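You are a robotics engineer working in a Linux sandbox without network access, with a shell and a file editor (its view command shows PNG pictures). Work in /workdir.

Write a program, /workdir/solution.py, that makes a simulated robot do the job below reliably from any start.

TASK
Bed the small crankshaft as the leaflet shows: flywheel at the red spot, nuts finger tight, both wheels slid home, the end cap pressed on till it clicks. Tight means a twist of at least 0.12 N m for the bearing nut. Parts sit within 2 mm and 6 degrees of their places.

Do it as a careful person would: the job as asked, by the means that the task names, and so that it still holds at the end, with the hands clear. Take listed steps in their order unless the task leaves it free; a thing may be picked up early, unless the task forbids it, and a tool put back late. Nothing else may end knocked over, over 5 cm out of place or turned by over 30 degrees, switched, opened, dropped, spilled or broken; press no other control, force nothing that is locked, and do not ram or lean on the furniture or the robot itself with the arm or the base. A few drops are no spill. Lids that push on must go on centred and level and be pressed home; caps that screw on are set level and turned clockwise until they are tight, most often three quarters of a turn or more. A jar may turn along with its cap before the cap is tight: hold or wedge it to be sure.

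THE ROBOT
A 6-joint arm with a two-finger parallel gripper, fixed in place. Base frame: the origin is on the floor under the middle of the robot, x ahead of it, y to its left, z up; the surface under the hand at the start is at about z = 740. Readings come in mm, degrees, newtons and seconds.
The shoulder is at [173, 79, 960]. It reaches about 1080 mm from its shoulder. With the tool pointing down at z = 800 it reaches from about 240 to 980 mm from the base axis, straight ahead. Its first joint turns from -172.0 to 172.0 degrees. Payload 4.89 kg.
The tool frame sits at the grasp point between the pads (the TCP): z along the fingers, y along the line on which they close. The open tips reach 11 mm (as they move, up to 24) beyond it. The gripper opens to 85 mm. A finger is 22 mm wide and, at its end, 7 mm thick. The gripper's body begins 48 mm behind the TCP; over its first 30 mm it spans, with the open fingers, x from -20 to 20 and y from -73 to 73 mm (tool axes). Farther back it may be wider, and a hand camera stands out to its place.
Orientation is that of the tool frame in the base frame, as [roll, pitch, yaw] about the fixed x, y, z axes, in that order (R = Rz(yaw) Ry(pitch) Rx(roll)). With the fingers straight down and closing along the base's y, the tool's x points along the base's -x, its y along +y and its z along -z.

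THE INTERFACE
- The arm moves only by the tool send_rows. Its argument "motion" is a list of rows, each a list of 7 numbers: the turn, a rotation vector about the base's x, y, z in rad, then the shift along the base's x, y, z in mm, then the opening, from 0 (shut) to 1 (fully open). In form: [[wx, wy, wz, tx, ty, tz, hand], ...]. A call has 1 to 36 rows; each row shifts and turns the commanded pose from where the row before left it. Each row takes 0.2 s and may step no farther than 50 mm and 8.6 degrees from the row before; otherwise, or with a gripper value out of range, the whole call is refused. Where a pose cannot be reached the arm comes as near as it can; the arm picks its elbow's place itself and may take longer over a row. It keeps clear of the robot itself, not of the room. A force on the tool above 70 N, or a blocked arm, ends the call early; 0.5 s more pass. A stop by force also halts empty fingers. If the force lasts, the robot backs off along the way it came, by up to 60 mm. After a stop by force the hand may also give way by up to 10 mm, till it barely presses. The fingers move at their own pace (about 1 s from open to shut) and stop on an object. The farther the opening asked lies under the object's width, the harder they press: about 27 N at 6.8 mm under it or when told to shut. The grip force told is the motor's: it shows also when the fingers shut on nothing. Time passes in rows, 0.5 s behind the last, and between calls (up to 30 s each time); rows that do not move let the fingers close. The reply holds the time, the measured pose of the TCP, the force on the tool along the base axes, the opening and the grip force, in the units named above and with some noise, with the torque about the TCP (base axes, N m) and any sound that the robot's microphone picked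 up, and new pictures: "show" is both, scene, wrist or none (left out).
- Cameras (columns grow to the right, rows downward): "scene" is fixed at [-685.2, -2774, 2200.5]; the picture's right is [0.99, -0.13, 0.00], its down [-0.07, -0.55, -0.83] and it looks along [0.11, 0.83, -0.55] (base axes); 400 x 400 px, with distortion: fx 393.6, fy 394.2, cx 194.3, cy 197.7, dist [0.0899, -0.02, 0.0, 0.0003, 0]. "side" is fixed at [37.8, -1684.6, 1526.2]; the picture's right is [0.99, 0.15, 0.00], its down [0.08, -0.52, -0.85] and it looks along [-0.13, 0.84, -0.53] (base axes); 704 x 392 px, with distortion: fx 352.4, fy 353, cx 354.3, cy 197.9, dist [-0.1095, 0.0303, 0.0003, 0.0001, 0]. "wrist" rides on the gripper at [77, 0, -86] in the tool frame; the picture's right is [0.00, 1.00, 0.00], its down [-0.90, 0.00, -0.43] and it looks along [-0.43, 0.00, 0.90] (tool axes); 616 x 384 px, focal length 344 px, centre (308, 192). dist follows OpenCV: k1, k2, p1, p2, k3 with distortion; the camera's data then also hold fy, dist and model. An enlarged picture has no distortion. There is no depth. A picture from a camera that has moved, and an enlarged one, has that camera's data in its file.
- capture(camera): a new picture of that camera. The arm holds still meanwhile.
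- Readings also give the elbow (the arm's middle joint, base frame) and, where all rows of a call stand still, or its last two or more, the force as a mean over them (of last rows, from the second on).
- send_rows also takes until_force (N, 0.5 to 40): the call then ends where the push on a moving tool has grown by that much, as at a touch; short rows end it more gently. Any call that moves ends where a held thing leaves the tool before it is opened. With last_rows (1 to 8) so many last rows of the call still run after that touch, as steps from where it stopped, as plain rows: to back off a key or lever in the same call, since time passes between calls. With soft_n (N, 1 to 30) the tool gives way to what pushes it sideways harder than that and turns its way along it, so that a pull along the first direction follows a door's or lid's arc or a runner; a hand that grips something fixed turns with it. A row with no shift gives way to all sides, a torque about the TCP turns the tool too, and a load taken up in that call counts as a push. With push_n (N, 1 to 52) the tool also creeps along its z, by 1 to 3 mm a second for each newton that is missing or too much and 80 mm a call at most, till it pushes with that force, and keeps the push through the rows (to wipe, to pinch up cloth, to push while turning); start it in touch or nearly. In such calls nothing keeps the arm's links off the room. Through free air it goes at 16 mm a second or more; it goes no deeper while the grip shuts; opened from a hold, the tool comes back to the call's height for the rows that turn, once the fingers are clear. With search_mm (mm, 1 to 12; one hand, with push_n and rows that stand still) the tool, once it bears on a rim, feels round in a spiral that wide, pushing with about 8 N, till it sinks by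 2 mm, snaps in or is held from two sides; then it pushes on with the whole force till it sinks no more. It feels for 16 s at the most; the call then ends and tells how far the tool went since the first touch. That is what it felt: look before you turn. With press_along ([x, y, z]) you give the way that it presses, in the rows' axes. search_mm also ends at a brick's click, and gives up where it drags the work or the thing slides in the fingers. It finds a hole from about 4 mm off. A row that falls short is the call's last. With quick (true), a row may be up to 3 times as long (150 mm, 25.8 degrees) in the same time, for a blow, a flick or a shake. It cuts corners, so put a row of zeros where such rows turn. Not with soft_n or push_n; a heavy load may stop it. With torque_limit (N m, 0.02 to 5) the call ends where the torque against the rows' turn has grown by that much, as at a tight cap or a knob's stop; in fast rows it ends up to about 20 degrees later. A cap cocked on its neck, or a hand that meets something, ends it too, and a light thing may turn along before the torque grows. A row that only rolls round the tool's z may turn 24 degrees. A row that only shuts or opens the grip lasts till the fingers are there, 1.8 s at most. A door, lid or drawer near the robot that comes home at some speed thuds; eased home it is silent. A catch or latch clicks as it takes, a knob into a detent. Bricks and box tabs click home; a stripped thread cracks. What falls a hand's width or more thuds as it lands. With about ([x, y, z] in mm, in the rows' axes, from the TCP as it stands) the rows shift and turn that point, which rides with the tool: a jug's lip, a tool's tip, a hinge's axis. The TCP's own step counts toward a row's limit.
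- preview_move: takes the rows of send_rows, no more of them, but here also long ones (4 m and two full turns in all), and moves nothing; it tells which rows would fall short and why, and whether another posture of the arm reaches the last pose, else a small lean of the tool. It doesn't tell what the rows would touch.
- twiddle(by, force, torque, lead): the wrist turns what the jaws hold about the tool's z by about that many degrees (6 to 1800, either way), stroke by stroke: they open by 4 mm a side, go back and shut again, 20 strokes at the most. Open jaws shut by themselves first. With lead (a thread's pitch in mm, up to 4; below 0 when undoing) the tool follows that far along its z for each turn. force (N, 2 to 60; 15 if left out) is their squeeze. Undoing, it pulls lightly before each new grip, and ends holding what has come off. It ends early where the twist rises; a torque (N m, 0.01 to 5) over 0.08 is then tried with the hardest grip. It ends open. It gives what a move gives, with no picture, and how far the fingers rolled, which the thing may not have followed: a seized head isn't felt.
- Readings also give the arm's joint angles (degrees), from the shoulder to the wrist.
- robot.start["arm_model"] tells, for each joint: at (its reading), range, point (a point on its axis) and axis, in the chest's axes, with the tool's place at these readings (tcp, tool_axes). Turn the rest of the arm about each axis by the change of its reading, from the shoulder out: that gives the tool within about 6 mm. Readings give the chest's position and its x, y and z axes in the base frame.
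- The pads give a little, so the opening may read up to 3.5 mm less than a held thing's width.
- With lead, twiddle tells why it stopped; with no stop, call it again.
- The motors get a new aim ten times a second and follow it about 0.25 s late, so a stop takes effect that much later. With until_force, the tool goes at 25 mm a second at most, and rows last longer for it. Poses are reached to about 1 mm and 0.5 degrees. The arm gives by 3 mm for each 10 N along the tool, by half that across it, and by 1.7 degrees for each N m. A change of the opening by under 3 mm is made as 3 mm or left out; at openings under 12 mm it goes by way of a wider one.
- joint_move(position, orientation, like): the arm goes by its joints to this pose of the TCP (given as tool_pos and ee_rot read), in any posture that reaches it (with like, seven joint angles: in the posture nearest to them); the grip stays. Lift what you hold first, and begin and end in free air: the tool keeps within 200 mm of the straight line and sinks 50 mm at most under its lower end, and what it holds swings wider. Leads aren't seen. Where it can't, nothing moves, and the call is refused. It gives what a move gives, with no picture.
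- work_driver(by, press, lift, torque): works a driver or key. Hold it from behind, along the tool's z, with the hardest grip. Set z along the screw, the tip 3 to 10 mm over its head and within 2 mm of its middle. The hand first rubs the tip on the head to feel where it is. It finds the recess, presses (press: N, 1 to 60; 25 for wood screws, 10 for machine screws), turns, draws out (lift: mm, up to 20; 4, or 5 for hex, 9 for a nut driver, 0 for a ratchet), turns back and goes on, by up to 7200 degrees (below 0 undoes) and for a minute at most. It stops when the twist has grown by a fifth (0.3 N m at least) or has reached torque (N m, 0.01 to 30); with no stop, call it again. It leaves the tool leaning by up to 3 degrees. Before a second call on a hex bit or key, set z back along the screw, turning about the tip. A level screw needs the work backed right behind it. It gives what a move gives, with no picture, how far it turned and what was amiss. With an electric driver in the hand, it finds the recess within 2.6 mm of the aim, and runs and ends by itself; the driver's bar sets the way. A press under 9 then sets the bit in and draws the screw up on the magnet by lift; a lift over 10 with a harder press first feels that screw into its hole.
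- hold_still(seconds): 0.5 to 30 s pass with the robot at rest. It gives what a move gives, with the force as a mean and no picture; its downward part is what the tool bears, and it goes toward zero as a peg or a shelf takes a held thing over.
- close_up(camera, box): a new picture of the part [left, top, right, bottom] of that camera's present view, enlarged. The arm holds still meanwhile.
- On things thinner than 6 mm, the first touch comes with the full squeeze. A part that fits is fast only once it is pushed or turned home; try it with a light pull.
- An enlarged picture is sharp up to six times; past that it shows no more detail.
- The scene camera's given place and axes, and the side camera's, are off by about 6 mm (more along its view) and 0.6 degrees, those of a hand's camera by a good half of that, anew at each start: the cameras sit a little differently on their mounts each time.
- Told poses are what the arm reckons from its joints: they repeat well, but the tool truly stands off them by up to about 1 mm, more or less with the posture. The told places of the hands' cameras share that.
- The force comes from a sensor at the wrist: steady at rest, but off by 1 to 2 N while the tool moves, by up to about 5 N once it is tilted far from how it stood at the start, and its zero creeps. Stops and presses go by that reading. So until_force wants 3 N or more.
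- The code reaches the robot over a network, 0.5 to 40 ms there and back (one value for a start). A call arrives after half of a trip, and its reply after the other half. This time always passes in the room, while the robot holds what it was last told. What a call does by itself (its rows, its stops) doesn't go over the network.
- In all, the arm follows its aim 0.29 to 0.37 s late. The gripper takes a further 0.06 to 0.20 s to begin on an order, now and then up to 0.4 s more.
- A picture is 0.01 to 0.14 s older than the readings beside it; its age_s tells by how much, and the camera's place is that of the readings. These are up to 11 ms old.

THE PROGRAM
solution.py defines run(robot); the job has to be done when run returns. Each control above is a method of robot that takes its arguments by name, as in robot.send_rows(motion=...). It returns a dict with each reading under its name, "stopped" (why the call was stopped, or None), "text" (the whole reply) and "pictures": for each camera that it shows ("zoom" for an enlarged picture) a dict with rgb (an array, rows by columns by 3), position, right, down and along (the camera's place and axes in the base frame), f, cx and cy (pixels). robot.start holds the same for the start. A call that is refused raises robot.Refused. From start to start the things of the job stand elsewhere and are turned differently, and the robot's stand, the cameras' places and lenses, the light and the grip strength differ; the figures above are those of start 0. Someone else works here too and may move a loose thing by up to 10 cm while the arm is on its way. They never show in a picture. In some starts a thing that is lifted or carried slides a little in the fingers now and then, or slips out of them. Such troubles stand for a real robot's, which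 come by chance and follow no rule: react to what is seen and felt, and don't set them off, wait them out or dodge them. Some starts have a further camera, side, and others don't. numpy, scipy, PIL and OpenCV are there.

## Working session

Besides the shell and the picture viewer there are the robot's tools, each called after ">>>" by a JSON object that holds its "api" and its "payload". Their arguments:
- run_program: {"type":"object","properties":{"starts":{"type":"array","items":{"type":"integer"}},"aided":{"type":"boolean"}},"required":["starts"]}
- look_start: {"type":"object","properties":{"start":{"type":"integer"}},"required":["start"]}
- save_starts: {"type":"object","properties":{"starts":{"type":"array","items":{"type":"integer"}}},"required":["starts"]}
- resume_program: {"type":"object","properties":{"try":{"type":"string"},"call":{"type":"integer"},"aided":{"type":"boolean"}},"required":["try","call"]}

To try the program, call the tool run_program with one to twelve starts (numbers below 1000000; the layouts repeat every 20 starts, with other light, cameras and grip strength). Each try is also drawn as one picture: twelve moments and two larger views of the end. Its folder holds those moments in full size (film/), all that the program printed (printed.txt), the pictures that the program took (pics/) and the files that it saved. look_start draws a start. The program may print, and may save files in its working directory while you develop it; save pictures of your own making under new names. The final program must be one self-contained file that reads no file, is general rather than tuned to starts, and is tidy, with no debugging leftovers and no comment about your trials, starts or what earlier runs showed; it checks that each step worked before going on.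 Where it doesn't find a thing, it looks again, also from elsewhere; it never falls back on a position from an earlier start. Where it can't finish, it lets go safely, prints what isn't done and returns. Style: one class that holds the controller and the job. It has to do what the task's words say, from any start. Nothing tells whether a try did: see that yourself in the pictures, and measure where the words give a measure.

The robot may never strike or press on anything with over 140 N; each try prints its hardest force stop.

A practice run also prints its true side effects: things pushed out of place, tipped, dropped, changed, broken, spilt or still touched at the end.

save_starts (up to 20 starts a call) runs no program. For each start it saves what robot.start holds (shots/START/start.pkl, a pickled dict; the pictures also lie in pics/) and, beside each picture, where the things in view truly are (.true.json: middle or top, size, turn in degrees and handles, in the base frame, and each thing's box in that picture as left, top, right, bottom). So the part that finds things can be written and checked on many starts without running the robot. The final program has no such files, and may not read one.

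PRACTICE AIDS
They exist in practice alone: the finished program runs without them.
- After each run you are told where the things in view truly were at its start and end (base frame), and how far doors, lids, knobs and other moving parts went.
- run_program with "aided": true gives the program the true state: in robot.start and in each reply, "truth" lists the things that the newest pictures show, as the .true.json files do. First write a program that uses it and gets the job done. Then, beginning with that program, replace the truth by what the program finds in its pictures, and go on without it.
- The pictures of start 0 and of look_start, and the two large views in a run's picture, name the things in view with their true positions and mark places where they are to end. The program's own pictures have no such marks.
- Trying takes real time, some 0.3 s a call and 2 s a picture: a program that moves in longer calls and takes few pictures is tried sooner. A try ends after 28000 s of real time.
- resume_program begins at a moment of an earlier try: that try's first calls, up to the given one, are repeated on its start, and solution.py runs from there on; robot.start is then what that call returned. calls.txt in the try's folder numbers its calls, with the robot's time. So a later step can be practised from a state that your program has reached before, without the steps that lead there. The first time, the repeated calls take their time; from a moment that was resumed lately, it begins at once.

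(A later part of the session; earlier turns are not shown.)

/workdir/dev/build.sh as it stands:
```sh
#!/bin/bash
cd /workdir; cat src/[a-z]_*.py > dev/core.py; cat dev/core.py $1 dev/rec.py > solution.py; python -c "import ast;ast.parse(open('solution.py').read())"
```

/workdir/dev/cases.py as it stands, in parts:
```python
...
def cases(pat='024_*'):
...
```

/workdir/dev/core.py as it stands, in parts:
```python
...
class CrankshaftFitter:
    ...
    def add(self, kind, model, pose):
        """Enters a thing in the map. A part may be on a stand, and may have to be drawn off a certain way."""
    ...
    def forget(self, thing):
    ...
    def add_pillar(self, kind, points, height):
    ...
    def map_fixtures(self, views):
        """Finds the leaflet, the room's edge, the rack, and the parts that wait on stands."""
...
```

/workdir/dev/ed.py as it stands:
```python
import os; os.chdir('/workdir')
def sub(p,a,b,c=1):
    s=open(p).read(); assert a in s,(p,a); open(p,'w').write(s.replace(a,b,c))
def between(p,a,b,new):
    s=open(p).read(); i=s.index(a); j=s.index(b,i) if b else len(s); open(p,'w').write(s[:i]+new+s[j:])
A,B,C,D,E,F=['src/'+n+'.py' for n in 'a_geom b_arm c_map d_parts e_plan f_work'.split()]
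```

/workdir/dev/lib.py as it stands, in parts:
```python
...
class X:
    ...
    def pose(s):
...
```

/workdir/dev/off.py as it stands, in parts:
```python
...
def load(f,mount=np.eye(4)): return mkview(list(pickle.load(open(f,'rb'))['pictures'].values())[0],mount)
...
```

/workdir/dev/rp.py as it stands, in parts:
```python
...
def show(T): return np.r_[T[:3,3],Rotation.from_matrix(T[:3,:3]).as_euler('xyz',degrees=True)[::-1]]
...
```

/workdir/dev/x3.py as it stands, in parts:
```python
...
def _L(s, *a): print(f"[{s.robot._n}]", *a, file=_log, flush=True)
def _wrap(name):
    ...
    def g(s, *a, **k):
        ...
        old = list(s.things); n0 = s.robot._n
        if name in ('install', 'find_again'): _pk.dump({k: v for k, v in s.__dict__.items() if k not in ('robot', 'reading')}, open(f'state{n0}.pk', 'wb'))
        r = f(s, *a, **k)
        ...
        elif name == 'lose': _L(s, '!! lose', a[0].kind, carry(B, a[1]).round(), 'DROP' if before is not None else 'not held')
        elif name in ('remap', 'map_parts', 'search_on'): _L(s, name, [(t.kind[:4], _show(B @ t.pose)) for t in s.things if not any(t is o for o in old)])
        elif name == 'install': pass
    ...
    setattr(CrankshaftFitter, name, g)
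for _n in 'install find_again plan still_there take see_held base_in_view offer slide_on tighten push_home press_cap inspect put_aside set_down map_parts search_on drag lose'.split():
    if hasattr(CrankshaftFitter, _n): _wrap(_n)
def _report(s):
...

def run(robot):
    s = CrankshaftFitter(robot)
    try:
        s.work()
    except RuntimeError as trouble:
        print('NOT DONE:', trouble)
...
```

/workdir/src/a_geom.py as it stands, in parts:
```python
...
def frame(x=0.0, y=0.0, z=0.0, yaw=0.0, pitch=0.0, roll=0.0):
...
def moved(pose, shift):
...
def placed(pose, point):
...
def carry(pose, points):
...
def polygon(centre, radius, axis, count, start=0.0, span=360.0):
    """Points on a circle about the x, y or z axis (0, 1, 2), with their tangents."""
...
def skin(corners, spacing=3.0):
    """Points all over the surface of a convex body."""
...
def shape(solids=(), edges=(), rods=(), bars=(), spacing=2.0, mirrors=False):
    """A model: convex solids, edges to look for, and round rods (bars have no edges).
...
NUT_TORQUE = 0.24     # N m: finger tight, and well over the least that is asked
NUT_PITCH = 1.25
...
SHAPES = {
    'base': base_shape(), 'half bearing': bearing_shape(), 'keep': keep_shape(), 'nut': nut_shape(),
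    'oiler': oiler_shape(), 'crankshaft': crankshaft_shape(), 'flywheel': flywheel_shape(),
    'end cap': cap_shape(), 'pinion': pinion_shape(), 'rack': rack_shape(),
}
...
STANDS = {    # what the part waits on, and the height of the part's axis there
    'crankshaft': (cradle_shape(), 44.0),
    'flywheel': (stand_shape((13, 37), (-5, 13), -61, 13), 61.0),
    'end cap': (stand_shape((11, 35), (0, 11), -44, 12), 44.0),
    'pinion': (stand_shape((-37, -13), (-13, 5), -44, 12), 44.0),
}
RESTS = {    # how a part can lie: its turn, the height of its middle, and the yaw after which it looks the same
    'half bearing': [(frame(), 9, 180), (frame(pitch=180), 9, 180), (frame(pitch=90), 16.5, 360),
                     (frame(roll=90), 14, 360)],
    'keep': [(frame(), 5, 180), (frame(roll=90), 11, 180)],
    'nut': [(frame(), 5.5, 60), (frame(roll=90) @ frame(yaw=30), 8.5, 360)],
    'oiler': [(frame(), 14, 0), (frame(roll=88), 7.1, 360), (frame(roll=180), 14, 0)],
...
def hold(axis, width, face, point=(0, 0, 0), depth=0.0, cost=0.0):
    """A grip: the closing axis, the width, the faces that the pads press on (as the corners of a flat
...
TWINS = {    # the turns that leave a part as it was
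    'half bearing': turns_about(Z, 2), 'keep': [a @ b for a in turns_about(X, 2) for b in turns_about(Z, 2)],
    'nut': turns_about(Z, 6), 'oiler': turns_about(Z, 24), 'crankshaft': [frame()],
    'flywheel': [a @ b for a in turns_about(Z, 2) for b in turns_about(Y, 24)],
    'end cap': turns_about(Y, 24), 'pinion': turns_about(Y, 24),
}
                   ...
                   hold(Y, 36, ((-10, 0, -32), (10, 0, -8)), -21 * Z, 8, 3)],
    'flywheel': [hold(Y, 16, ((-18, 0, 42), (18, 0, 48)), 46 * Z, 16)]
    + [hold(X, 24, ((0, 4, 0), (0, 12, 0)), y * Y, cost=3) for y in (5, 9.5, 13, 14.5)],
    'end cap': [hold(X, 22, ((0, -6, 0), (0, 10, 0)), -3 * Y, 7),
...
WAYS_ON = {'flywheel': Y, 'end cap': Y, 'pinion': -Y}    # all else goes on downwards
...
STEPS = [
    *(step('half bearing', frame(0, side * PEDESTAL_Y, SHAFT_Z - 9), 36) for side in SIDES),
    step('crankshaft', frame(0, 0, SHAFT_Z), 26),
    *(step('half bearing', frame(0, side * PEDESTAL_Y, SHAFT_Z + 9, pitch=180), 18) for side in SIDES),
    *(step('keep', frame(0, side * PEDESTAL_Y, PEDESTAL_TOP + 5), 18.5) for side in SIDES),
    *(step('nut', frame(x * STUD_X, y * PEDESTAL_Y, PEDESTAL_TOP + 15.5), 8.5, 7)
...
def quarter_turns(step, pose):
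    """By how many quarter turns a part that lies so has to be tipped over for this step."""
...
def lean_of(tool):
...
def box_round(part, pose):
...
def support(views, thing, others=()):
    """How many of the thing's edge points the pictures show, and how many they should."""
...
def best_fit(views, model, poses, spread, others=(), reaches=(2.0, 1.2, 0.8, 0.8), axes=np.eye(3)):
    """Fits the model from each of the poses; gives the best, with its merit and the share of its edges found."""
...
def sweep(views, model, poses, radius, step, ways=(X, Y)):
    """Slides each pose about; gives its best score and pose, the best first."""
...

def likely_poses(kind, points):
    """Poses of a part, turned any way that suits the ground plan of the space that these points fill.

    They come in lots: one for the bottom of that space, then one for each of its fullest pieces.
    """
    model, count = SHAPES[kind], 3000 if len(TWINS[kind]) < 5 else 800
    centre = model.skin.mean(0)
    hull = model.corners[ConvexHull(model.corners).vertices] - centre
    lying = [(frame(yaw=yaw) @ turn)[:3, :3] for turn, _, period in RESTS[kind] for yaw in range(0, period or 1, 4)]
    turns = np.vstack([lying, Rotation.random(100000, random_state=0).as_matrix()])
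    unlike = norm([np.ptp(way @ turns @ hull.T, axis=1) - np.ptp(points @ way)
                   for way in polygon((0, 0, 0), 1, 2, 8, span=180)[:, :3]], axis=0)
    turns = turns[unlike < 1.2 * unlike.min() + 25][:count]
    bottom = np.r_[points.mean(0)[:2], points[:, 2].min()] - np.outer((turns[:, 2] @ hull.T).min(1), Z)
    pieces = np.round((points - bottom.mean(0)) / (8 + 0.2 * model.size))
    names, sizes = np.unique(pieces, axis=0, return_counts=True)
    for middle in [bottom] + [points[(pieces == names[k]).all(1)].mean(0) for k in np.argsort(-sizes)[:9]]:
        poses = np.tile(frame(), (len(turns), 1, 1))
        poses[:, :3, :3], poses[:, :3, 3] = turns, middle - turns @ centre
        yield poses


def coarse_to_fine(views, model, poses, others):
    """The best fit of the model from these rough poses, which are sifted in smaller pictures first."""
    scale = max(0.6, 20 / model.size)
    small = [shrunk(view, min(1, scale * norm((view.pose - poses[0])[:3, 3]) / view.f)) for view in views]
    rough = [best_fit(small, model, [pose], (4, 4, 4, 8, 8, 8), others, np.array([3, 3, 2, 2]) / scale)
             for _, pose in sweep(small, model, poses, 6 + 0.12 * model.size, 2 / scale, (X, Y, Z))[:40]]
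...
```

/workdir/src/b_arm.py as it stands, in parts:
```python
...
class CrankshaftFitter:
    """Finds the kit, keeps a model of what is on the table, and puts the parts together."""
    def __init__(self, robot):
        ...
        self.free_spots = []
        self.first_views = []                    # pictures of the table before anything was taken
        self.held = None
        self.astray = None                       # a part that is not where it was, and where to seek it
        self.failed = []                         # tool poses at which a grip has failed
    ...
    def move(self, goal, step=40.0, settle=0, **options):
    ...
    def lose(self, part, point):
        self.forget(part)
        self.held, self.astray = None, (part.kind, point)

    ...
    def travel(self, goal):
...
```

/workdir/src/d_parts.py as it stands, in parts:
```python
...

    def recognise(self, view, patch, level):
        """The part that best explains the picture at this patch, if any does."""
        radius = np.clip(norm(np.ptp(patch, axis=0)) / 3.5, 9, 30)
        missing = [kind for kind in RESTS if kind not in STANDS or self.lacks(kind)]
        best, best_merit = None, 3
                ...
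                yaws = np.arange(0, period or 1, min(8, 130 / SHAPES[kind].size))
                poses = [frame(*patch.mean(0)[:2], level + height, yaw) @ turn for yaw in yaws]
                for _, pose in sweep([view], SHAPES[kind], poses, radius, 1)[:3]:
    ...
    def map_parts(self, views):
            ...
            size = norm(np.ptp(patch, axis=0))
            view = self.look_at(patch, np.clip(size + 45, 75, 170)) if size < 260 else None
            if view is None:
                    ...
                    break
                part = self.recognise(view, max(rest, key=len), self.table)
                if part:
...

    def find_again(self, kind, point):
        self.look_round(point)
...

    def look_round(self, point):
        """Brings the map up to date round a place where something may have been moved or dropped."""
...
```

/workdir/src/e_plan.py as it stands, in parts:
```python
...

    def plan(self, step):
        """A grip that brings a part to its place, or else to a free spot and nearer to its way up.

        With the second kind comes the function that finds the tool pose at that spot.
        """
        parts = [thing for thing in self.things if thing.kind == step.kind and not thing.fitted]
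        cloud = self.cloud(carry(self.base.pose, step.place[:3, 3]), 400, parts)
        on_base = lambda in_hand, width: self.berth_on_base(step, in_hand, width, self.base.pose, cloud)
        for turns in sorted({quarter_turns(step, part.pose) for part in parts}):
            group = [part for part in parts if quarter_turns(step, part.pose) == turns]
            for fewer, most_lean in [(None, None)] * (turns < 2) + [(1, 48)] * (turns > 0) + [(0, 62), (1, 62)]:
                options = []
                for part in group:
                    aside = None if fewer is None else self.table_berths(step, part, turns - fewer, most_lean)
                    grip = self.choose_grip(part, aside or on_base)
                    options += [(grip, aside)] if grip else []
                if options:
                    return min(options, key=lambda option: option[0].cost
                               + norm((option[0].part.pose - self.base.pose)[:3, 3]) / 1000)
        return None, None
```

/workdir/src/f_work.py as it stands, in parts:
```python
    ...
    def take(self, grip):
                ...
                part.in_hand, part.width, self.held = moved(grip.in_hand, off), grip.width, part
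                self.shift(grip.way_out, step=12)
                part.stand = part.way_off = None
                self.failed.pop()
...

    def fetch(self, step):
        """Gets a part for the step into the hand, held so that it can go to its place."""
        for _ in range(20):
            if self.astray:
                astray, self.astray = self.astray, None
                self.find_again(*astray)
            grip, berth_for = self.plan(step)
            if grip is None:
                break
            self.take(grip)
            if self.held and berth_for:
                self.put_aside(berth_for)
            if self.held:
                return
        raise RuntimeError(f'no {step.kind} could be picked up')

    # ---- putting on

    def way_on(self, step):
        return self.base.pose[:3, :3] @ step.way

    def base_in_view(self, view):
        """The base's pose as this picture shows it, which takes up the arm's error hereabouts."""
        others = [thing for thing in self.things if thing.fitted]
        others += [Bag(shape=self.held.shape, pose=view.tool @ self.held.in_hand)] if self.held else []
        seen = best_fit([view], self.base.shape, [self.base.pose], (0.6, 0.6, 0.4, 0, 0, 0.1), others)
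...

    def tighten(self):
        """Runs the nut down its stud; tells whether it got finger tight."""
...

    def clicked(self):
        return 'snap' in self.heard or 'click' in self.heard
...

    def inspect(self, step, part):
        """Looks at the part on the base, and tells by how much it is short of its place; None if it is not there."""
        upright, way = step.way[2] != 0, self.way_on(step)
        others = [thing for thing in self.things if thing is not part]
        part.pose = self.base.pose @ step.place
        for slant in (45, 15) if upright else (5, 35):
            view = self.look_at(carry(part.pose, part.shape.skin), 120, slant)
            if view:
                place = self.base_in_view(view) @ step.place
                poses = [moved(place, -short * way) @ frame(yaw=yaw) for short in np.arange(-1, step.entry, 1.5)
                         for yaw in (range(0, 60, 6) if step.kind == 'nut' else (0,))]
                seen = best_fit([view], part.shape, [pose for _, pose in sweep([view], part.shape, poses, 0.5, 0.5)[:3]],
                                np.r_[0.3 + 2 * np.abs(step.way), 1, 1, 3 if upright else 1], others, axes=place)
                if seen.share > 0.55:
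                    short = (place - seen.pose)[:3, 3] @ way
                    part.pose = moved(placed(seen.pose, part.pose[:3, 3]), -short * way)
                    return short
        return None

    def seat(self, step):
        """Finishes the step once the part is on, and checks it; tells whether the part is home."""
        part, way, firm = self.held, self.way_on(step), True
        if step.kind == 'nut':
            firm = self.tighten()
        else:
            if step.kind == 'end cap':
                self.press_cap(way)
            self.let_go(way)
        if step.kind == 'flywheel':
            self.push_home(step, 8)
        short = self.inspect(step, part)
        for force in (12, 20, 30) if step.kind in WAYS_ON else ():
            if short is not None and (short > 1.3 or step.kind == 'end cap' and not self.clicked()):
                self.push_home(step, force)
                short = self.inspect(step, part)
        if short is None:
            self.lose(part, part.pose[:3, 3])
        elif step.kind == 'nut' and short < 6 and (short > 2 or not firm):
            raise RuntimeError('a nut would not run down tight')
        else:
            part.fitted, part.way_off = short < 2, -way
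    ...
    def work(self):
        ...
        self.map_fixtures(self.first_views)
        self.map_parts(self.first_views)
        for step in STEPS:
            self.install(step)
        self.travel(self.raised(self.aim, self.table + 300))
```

View /workdir/dev/a.png

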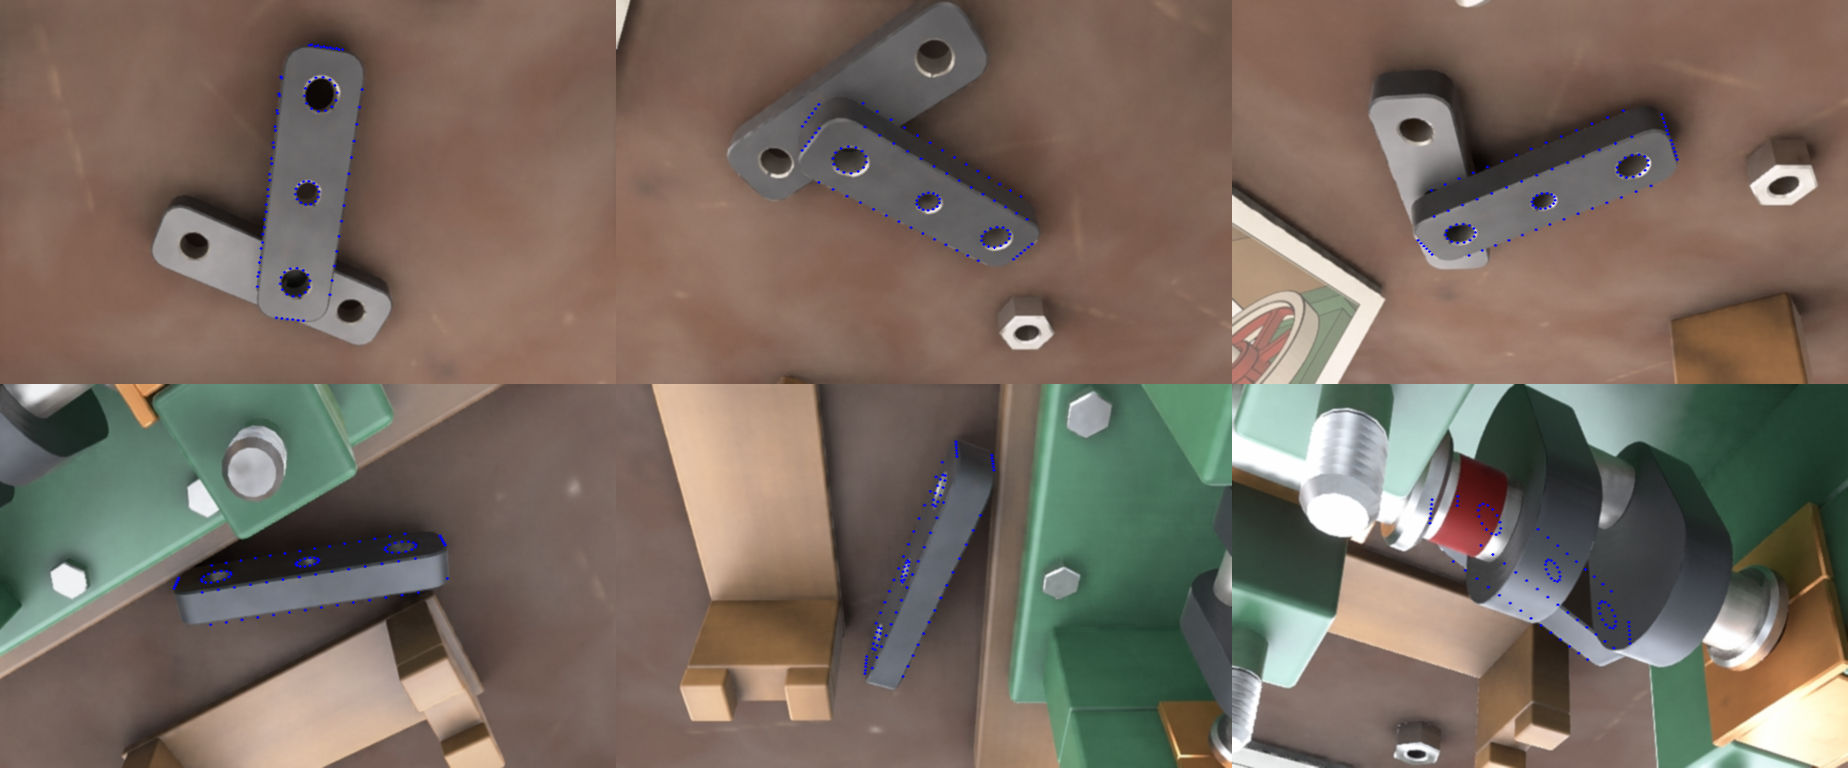

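```bash
cd /workdir/dev && python - <<'E'
exec(open('ed.py').read())
between(A,'def likely_poses','def coarse_to_fine','''def likely_poses(kind, points):
    """Random poses of a part, most of them turned to suit the ground plan of the space that these points fill.

    They come in lots: one for the bottom of that space, then one for each of its fullest pieces.
    """
    model, count, dice = SHAPES[kind], 3000 if len(TWINS[kind]) < 5 else 800, np.random.default_rng(0)
    centre = model.skin.mean(0)
    hull = model.corners[ConvexHull(model.corners).vertices] - centre
    lying = [(frame(yaw=yaw) @ turn)[:3, :3] for turn, _, period in RESTS[kind] for yaw in range(0, period or 1, 4)]
    turns = np.vstack([lying, Rotation.from_quat(dice.normal(size=(100000, 4))).as_matrix()])
    unlike = norm([np.ptp(way @ turns @ hull.T, axis=1) - np.ptp(points @ way)
                   for way in polygon((0, 0, 0), 1, 2, 8, span=180)[:, :3]], axis=0)
    unlike[:len(lying)] -= 80
    pieces = np.round(points / (8 + 0.2 * model.size))
    names, sizes = np.unique(pieces, axis=0, return_counts=True)
    for piece in [None, *names[np.argsort(-sizes)[:9]]]:
        chosen = turns[np.argsort(unlike - 20 * dice.gumbel(size=len(turns)))[:count]]
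        if piece is None:
            middle = np.r_[points.mean(0)[:2], points[:, 2].min()] - np.outer((chosen[:, 2] @ hull.T).min(1), Z)
        else:
            middle = points[(pieces == piece).all(1)].mean(0)
        poses = np.tile(frame(), (count, 1, 1))
        poses[:, :3, :3], poses[:, :3, 3] = chosen, middle - chosen @ centre
        yield poses


''')
between(D,"    def find_again(","    def look_round(",'''    def find_again(self, step, point, quickly):
        """Looks for a part that was last known to be near the point, wherever and however it now lies."""
        kind = step.kind
        self.set_opening(85)
        if quickly and kind not in STANDS:
            self.look_round(point)
        if self.lacks(kind):
            self.search_table(kind, point)
        for first in [part for part in self.first_parts if part.kind == kind and kind in STANDS]:
            self.search_space(kind, carry(first.pose, first.shape.skin), 1)
        self.search_space(kind, carry(self.base.pose @ step.place, SHAPES[kind].skin), 4)

''')
open(D,'a').write('''
    def search_table(self, kind, point):
        """Takes the first pictures of the table again, and looks into what has changed since."""
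        self.things = [thing for thing in self.things if thing.kind != 'unknown']
        pairs = [(old, view) for old in self.first_views if (view := self.look_from([old.tool]))]
        spaces = [space for space in self.novelties(pairs) if norm(np.ptp(space[:, :2], axis=0)) > 0.7 * SHAPES[kind].size]
        spaces.sort(key=lambda space: (norm((space.mean(0) - point)[:2]) + 60) / len(space))
        guards = [self.add_pillar('unknown', space, space[:, 2].max() - self.table) for space in spaces]
        for space in spaces[:5]:
            self.search_space(kind, space, 10)
        for guard in guards:
            self.forget(guard)
        self.remap([view for _, view in pairs])

    def search_space(self, kind, points, lots):
        """Looks from three sides for a missing part in the space that these points fill."""
        if not self.lacks(kind):
            return
        model, views = SHAPES[kind], []
        low = points[points[:, 2] < points[:, 2].min() + 2 * model.size]
        for slant in (15, 40, 40):
            view = self.look_at(low, max(70, 2.8 * model.size, norm(np.ptp(low, axis=0))), slant, views)
            views += [view] if view else []
        others = [thing for thing in self.things if thing.kind != 'unknown']
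        for poses in itertools.islice(likely_poses(kind, points), lots if len(views) > 1 else 0):
            part = coarse_to_fine(views, model, poses, others)
            if part.share > 0.6 and part.merit > 0.15 * support(views, part)[1]:
                self.add(kind, model, part.pose)
                return
''')
sub(D,"missing = [kind for kind in RESTS if kind not in STANDS or self.lacks(kind)]","missing = [kind for kind in RESTS if kind not in STANDS and self.lacks(kind)]")
sub(D,"def recognise(self, view, patch, level):","def recognise(self, view, patch):")
sub(D,"level + height, yaw) @ turn for yaw in yaws]","self.table + height, yaw) @ turn for yaw in yaws]")
sub(D,"max(rest, key=len), self.table)","max(rest, key=len))")
sub(D,"view = self.look_at(patch, np.clip(size + 45, 75, 170)) if size < 260 else None","wanted = size < 260 and any(self.lacks(kind) for kind in RESTS if kind not in STANDS)\n            view = self.look_at(patch, np.clip(size + 45, 75, 170)) if wanted else None")
sub(B,"        self.first_views = []                    # pictures of the table before anything was taken\n","        self.first_views = []                    # pictures of the table before anything was taken\n        self.first_parts = []                    # and the parts as they lay then\n")
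sub(F,"        self.map_parts(self.first_views)\n","        self.map_parts(self.first_views)\n        self.first_parts = [Bag(**vars(thing)) for thing in self.things if thing.kind in TWINS]\n")
E
cat > t29.py <<'E'
from cases import *
res={**pickle.load(open('res0.pk','rb')),**pickle.load(open('res1.pk','rb'))}
for k,c in enumerate(cases()):
    if k%2!=int(sys.argv[1]) or c.name not in res: continue
    s=c.s; s.things=[t for t in s.things if t.kind!='unknown' and (t.kind!=c.kind or t.fitted)]
    s.free_spots=[carry(s.base.pose,(x,y,0)) for x in range(-300,200,24) for y in range(-440,520,24)]
    p=s.add(c.kind,SHAPES[c.kind],res[c.name]); t0=time.time()
    step=[x for x in STEPS if x.kind==c.kind][sum(t.fitted and t.kind==c.kind for t in s.things)]
    g,aside=s.plan(step); B=inv(s.base.pose)
    print(c.name,'%.0fs'%(time.time()-t0),show(B@p.pose).round(),g and ('cost %.1f'%g.cost,g.width,g.opening,'lean %.0f'%lean_of(p.pose@inv(g.in_hand)),show(g.in_hand).round(),(B[:3,:3]@g.way_out).round()),'ASIDE' if aside else '',flush=True)
E
(OMP_NUM_THREADS=1 python t29.py 0 > o0.txt 2>&1 & OMP_NUM_THREADS=1 python t29.py 1 > o1.txt 2>&1; wait); sort o0.txt o1.txt | sed 's/array//g'
```

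```text
start0:126 crankshaft 0s [108.   0.  51.  -1.   7.  -0.] ('cost 0.8', 28, 40, 'lean 7', ([  0.,   0.,  14.,  90.,   0., 180.]), ([-0.,  0., 55.])) 
start0:166 flywheel 28s [  -1. -292.   12.  -63.   -1.  -90.] ('cost 10.1', 24, 36, 'lean 45', ([ -15.,   -0.,   27., -159.,   44.,  105.]), ([-0.,  0., 55.])) 
start0:207 end cap 2s [  41. -213.   11. -176.  -84.  174.] ('cost 6.8', 20, 32, 'lean 15', ([ 4., -0., 20., -0., 69., -0.]), ([-0.,  0., 55.])) 
start0:249 pinion 6s [ -4. 139.  17. -17.  -7.  72.] ('cost 5.7', 20, 32, 'lean 60', ([ -9.,  -0.,  27., -53., -28., -57.]), ([-0.,  0., 55.])) 
start1:127 crankshaft 0s [119.   1.  43.   0.  -9.   0.] ('cost 0.9', 28, 40, 'lean 9', ([   0.,    0.,   14.,   90.,    0., -180.]), ([-0.,  0., 55.])) 
start1:166 flywheel 50s [   4. -137.   17.   -7.    2.  -80.] ('cost 11.5', 24, 36, 'lean 38', ([ 15.,  -0.,  28., 141., -37., 116.]), ([-0.,  0., 55.])) 
start1:207 end cap 1s [  44. -188.   11.   -0.    0.   -0.] ('cost 6.0', 20, 32, 'lean 8', ([  4.,   0.,  19., 180.,   7., 180.]), ([-0.,  0., 55.])) 
start1:250 pinion 1s [ -1. 135.  18.  22. -39. 175.] ('cost 3.8', 34, 46, 'lean 9', ([-2., -0., 16., 93., 45.,  5.]), ([-0.,  0., 55.])) 
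start1:289 half bearing 0s [-103.  289.    9.   19.   -0. -180.] ('cost 0.1', 28, 40, 'lean 0', ([  0.,   0.,  17., 180.,   0.,   0.]), ([-0.,  0., 55.])) 
start1:331 half bearing 0s [  -0.   50.   84.  180.    0. -179.] ('cost 0.4', 28, 40, 'lean 1', ([ 0.,  0., 17.,  0., -0.,  0.]), ([-0.,  0., 55.])) 
start1:411 keep 0s [ 137.  192.    5. -150.   -0.   -1.] ('cost 0.3', 22, 34, 'lean 1', ([  0.,  -0.,  21.,   0.,   0., 180.]), ([-0.,  0., 55.])) 
start1:448 nut 0s [ 91. 212.   5.  29.  -1.  -0.] ('cost 0.0', 17, 29, 'lean 0', ([  0.,   0.,  21., 150.,   1., 180.]), ([-0.,  0., 55.])) 
start1:487 oiler 9s [ -86.  104.    8. -177.  -60.  -87.] ('cost 0.4', 15, 27, 'lean 0', ([  0.,  -0.,  23., -87.,  60.,  93.]), ([-0.,  0., 55.])) ASIDE
start2:190 flywheel 4s [ -11. -165.   49.   35.   -8.   21.] ('cost 4.7', 16, 28, 'lean 21', ([ 27.,  -0.,  45., 180.,   9., 180.]), ([-35.,   4.,  42.])) 
start3:252 half bearing 0s [  30.  233.    9.   13.   -1. -180.] ('cost 0.2', 28, 40, 'lean 0', ([  0.,   0.,  17., 180.,   1.,   0.]), ([-0., -0., 55.])) 
start3:294 half bearing 51s [   9.   37.   45. -112.   75.  159.] None 
start3:460 oiler 0s [-143.  181.    7. -172.   71.  -79.] ('cost 3.5', 15, 27, 'lean 45', ([  -3.,    0.,   26., -160.,  -40.,  167.]), ([-0., -0., 55.])) 
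start7:128 crankshaft 0s [119.   0.  43.   0.   8.  -0.] ('cost 0.8', 28, 40, 'lean 8', ([  0.,  -0.,  14.,  90.,   0., 180.]), ([-0., -0., 55.])) 
start7:168 flywheel 8s [  -8. -170.   50.   53.   55.   39.] ('cost 5.6', 16, 28, 'lean 22', ([ -36.,   -0.,   37.,  180.,  -69., -180.]), ([-12.,  33.,  42.])) 
start7:208 pinion 59s [129. 336.  12.  98.  -0.  91.] ('cost 2.3', 20, 32, 'lean 1', ([ -0.,  -0.,  30., 165.,   0., -90.]), ([29., 20., 42.])) ASIDE
start7:249 half bearing 0s [ -0. -50.  84.  -1.   0. 180.] ('cost 0.5', 28, 40, 'lean 0', ([ -0.,   0.,  21., 180.,  -0.,   0.]), ([-0., -0., 55.])) 
```

```bash
cd /workdir/dev && python - <<'E'
exec(open('ed.py').read())
sub(A,"[hold(Y, 16, ((-18, 0, 42), (18, 0, 48)), 46 * Z, 16)]\n","[hold(Y, 16, ((-18, 0, 42), (18, 0, 48)), 46 * Z, depth, cost) for depth, cost in ((16, 0), (6, 1))]\n")
sub(B,"self.astray = None                       # a part that is not where it was, and where to seek it","self.astray = None                       # where to seek a part that is not where it was")
sub(B,"self.held, self.astray = None, (part.kind, point)","self.held, self.astray = None, point")
between(E,"    def plan(",None,'''    def plan(self, step):
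        """A grip that brings a part to its place, or else to a free spot and nearer to its way up.

        With the second kind comes the function that finds the tool pose at that spot.
        Parts that have fallen on the base are taken first, as they may be in the way.
        """
        parts = self.loose(step.kind)
        cloud = self.cloud(carry(self.base.pose, step.place[:3, 3]), 400, parts)
        on_base = lambda in_hand, width: self.berth_on_base(step, in_hand, width, self.base.pose, cloud)
        ranks = [((np.abs(carry(inv(self.base.pose), part.pose[:3, 3])[:2]) > (55, 120)).any(),
                  quarter_turns(step, part.pose)) for part in parts]
        for rank in sorted(set(ranks)):
            group, turns = [part for part, own in zip(parts, ranks) if own == rank], rank[1]
            for fewer, most_lean in [(None, None)] * (turns < 2) + [(1, 48)] * (turns > 0) + [(0, 62), (1, 62)]:
                options = []
                for part in group:
                    aside = None if fewer is None else self.table_berths(step, part, turns - fewer, most_lean)
                    grip = self.choose_grip(part, aside or on_base)
                    options += [(grip, aside)] if grip else []
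                if options:
                    return min(options, key=lambda option: option[0].cost
                               + norm((option[0].part.pose - self.base.pose)[:3, 3]) / 1000)
        return None, None
''')
sub(D,"    def find_again(",'''    def loose(self, kind):
        return [thing for thing in self.things if thing.kind == kind and not thing.fitted]

    def find_again(''')
sub(F,'''                self.shift(grip.way_out, step=12)
''','''                may_be_caught = not part.stand and box_round(part, part.pose)[0, 0, 2] > self.table + 3
                self.shift(grip.way_out, step=12, **({'until_force': 25} if may_be_caught else {}))
''')
between(F,"    def fetch(","    # ---- putting on",'''    def fetch(self, step):
        """Gets a part for the step into the hand, held so that it can go to its place."""
        searches = dead_ends = 0
        for _ in range(20):
            if self.astray is not None:
                point, self.astray = self.astray, None
                self.find_again(step, point, quickly=not searches and not dead_ends)
                searches += 1
            grip, berth_for = self.plan(step)
            if grip:
                self.take(grip)
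                if self.held and berth_for:
                    self.put_aside(berth_for)
                if self.held:
                    return
            elif dead_ends < 2:
                dead_ends += 1
                self.astray = self.base.pose[:3, 3]
                for part in self.loose(step.kind):
                    self.lose(part, part.pose[:3, 3])
            else:
                break
        raise RuntimeError(f'no {step.kind} could be found and picked up')

''')
between(F,"    def tighten(","    def clicked(",'''    def tighten(self, step, part):
        """Runs the nut down its stud; tells by how much it is then short of its seat, or None if it has gone."""
        self.held = None
        for _ in range(2):
            for _ in range(6):
                self.reading = self.robot.twiddle(by=1800, force=15, torque=NUT_TORQUE, lead=NUT_PITCH)
                if self.reading['stopped']:
                    break
            tight = 'torque asked' in str(self.reading['stopped'])
            round_nut = self.aim = self.tool()
            self.opening = self.reading['width']
            self.shift(45 * Z, step=15)
            short = self.inspect(step, part)
            if tight and (short is None or short < 2.5):
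                return 0.0
            if short is None or short > 6 and not tight:
                return short
            if self.travel(moved(round_nut, 30 * Z)):
                self.move(round_nut, step=5, until_force=8)
        self.shift(45 * Z, step=15)
        raise RuntimeError('a nut would not run down tight')

''')
between(F,"    def inspect(",None,'''    def inspect(self, step, part):
        """Looks at the part on the base, and tells by how much it is short of its place; None if it is not there.

        Unless it is seen to be home, it is looked at from three sides.
        """
        upright, way = step.way[2] != 0, self.way_on(step)
        others = [thing for thing in self.things if thing is not part]
        home, views, sights = self.base.pose @ step.place, [], []
        part.pose = home
        for slant in (45, 30, 15) if upright else (5, 35, 20):
            view = self.look_at(carry(home, part.shape.skin), 120, slant, views)
            if view:
                views.append(view)
                place = self.base_in_view(view) @ step.place
                poses = [moved(place, -short * way) @ frame(yaw=yaw) for short in np.arange(-1, step.entry, 1.5)
                         for yaw in (range(0, 60, 6) if step.kind == 'nut' else (0,))]
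                seen = best_fit([view], part.shape, [pose for _, pose in sweep([view], part.shape, poses, 0.5, 0.5)[:3]],
                                np.r_[0.3 + 2 * np.abs(step.way), 1, 1, 3 if upright else 1], others, axes=place)
                if seen.share > 0.55:
                    sights.append(((place - seen.pose)[:3, 3] @ way, seen.pose))
                    if sights[-1][0] < 1.3:
                        break
        if not sights:
            return None
        short, pose = sorted(sights, key=lambda sight: sight[0])[(len(sights) - 1) // 2]
        part.pose = moved(placed(pose, home[:3, 3]), -short * way)
        return short

    def release(self, step, part):
        """Lets the part go and pushes it home if need be; tells by how much it is short, or None if it has gone."""
        if step.kind == 'end cap':
            self.press_cap(self.way_on(step))
        if self.held:
            self.let_go(self.way_on(step))
        if step.kind == 'flywheel':
            self.push_home(step, 8)
        short = self.inspect(step, part)
        for force in (12, 20, 30) if step.kind in WAYS_ON else ():
            if short is not None and (short > 1.3 or step.kind == 'end cap' and not self.clicked()):
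                self.push_home(step, force)
                short = self.inspect(step, part)
        return short

    def seat(self, step):
        """Finishes the step once the part is on, and checks it; tells whether the part is home."""
        part = self.held
        short = self.tighten(step, part) if step.kind == 'nut' else self.release(step, part)
        if short is None:
            self.lose(part, part.pose[:3, 3])
        else:
            part.fitted, part.way_off = short < 2, -self.way_on(step)
        return part.fitted

    def install(self, step):
        """Fetches a part and puts it in its place; tries again, with a new grip if need be, where that fails."""
        misses = 0
        for _ in range(12):
            if not self.held:
                self.fetch(step)
                misses = 0
            self.heard = ''
            tool = self.offer(step)
            if tool is not None and self.slide_on(step, tool):
                if self.seat(step):
                    return
            elif self.held:
                misses += 1
                if tool is None or misses > 1:
                    self.put_aside(self.table_berths(step, self.held, 0, 62))
        raise RuntimeError(f'the {step.kind} would not go on')

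    # ---- the whole job

    def get_ready(self):
        """Finds the base, and maps everything round it."""
        for _ in range(3):
            self.mount, self.things = self.told_mount, []
            self.base = self.find_base()
            self.things.append(self.base)
            if self.calibrate():
                break
        else:
            raise RuntimeError('the base could not be measured')
        self.first_views = self.survey_views()
        self.map_fixtures(self.first_views)
        self.map_parts(self.first_views)
        self.first_parts = [Bag(**vars(thing)) for thing in self.things if thing.kind in (*TWINS, 'unknown')]

    def work(self):
        """Does the job, or as much of it as can be done, and ends with the hand empty and clear."""
        done = 0
        try:
            self.get_ready()
            for each in STEPS:
                self.install(each)
                done += 1
            print('The crankshaft is bedded, with all parts on.')
        except (RuntimeError, self.robot.Refused) as trouble:
            left = Counter(each.kind for each in STEPS[done:])
            print(f'Stopped: {trouble}. Not fitted:', ', '.join(f'{count} x {kind}' for kind, count in left.items()))
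        self.set_down()
        self.travel(self.raised(self.aim, self.table + 300))


def run(robot):
    CrankshaftFitter(robot).work()
''')
s=open('dev/x3.py').read()
s=s.replace("map_parts search_on drag lose","map_parts search_space search_table novelties lose").replace("elif name in ('remap', 'map_parts', 'search_on')","elif name == 'novelties': _L(s, name, [(carry(B, p.mean(0)).round().tolist(), len(p)) for p in r])\n        elif name in ('remap', 'map_parts', 'search_space', 'search_table')")
i=s.index('def run(robot)')
s=s[:i]+'''def run(robot):
    s = CrankshaftFitter(robot)
    try: s.work()
    finally: _report(s)
'''
s=s.replace("_pk.dump({k: v for k, v in s.__dict__.items() if k not in ('robot', 'reading')}","_pk.dump({k: v for k, v in s.__dict__.items() if k not in ('robot', 'reading', 'send', 'first_views')}")
s=s.replace("        if name in ('install', 'find_again'): ","        if name == 'install' and a[0] is STEPS[0]: _pk.dump([Bag(**{**vars(v), 'maps': None}) for v in s.first_views], open('first.pk', 'wb'))\n        if name in ('install', 'find_again'): ")
open('dev/x3.py','w').write(s)
open('dev/x6.py','w').write('''

# ---- dev: drop parts on purpose during the real job
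_KINDS = {'flywheel': .8, 'end cap': .8, 'pinion': .8, 'crankshaft': .6, 'keep': .25, 'oiler': .3, 'nut': .15, 'half bearing': .15}
def run(robot):
    s = CrankshaftFitter(robot); rng = np.random.default_rng(int(robot.start['pictures']['wrist']['rgb'].sum()))
    send, take, install = s.send, CrankshaftFitter.take, CrankshaftFitter.install; left = [None]; due = [False]
    def dsend(rows, **o):
        if s.held and left[0] is not None and not o:
            k = left[0]; left[0] -= len(rows)
            if k < len(rows):
                w = min(85, s.held.width + 14) / 85; left[0] = None; k = max(k, 0)
                rows = rows[:k] + [r[:6] + [w] for r in rows[k:k + 3]] + [[0.0] * 6 + [w]] * 3
                send(rows, **o); send([[0.0] * 6 + [0.0]]); return 'dropped'
        elif s.held: left[0] = None
        return send(rows, **o)
    def dtake(s, grip):
        if due[0]: left[0] = int(rng.integers(2, 15)); due[0] = False
        return take(s, grip)
    def dinstall(s, step):
        due[0] = rng.random() < _KINDS[step.kind]; left[0] = None
        try: install(s, step)
        except RuntimeError as e:
            print('FAIL', robot._n, e); _L(s, 'FAIL', e)
            if step.kind in ('crankshaft', 'half bearing', 'keep'): raise
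            s.set_down()
    s.send = dsend; CrankshaftFitter.take = dtake; CrankshaftFitter.install = dinstall
    try: s.work()
    finally: _report(s)
''')
E
cat x3.py x6.py > x36.py; bash build.sh dev/x36.py
```

```text
(no output)
```

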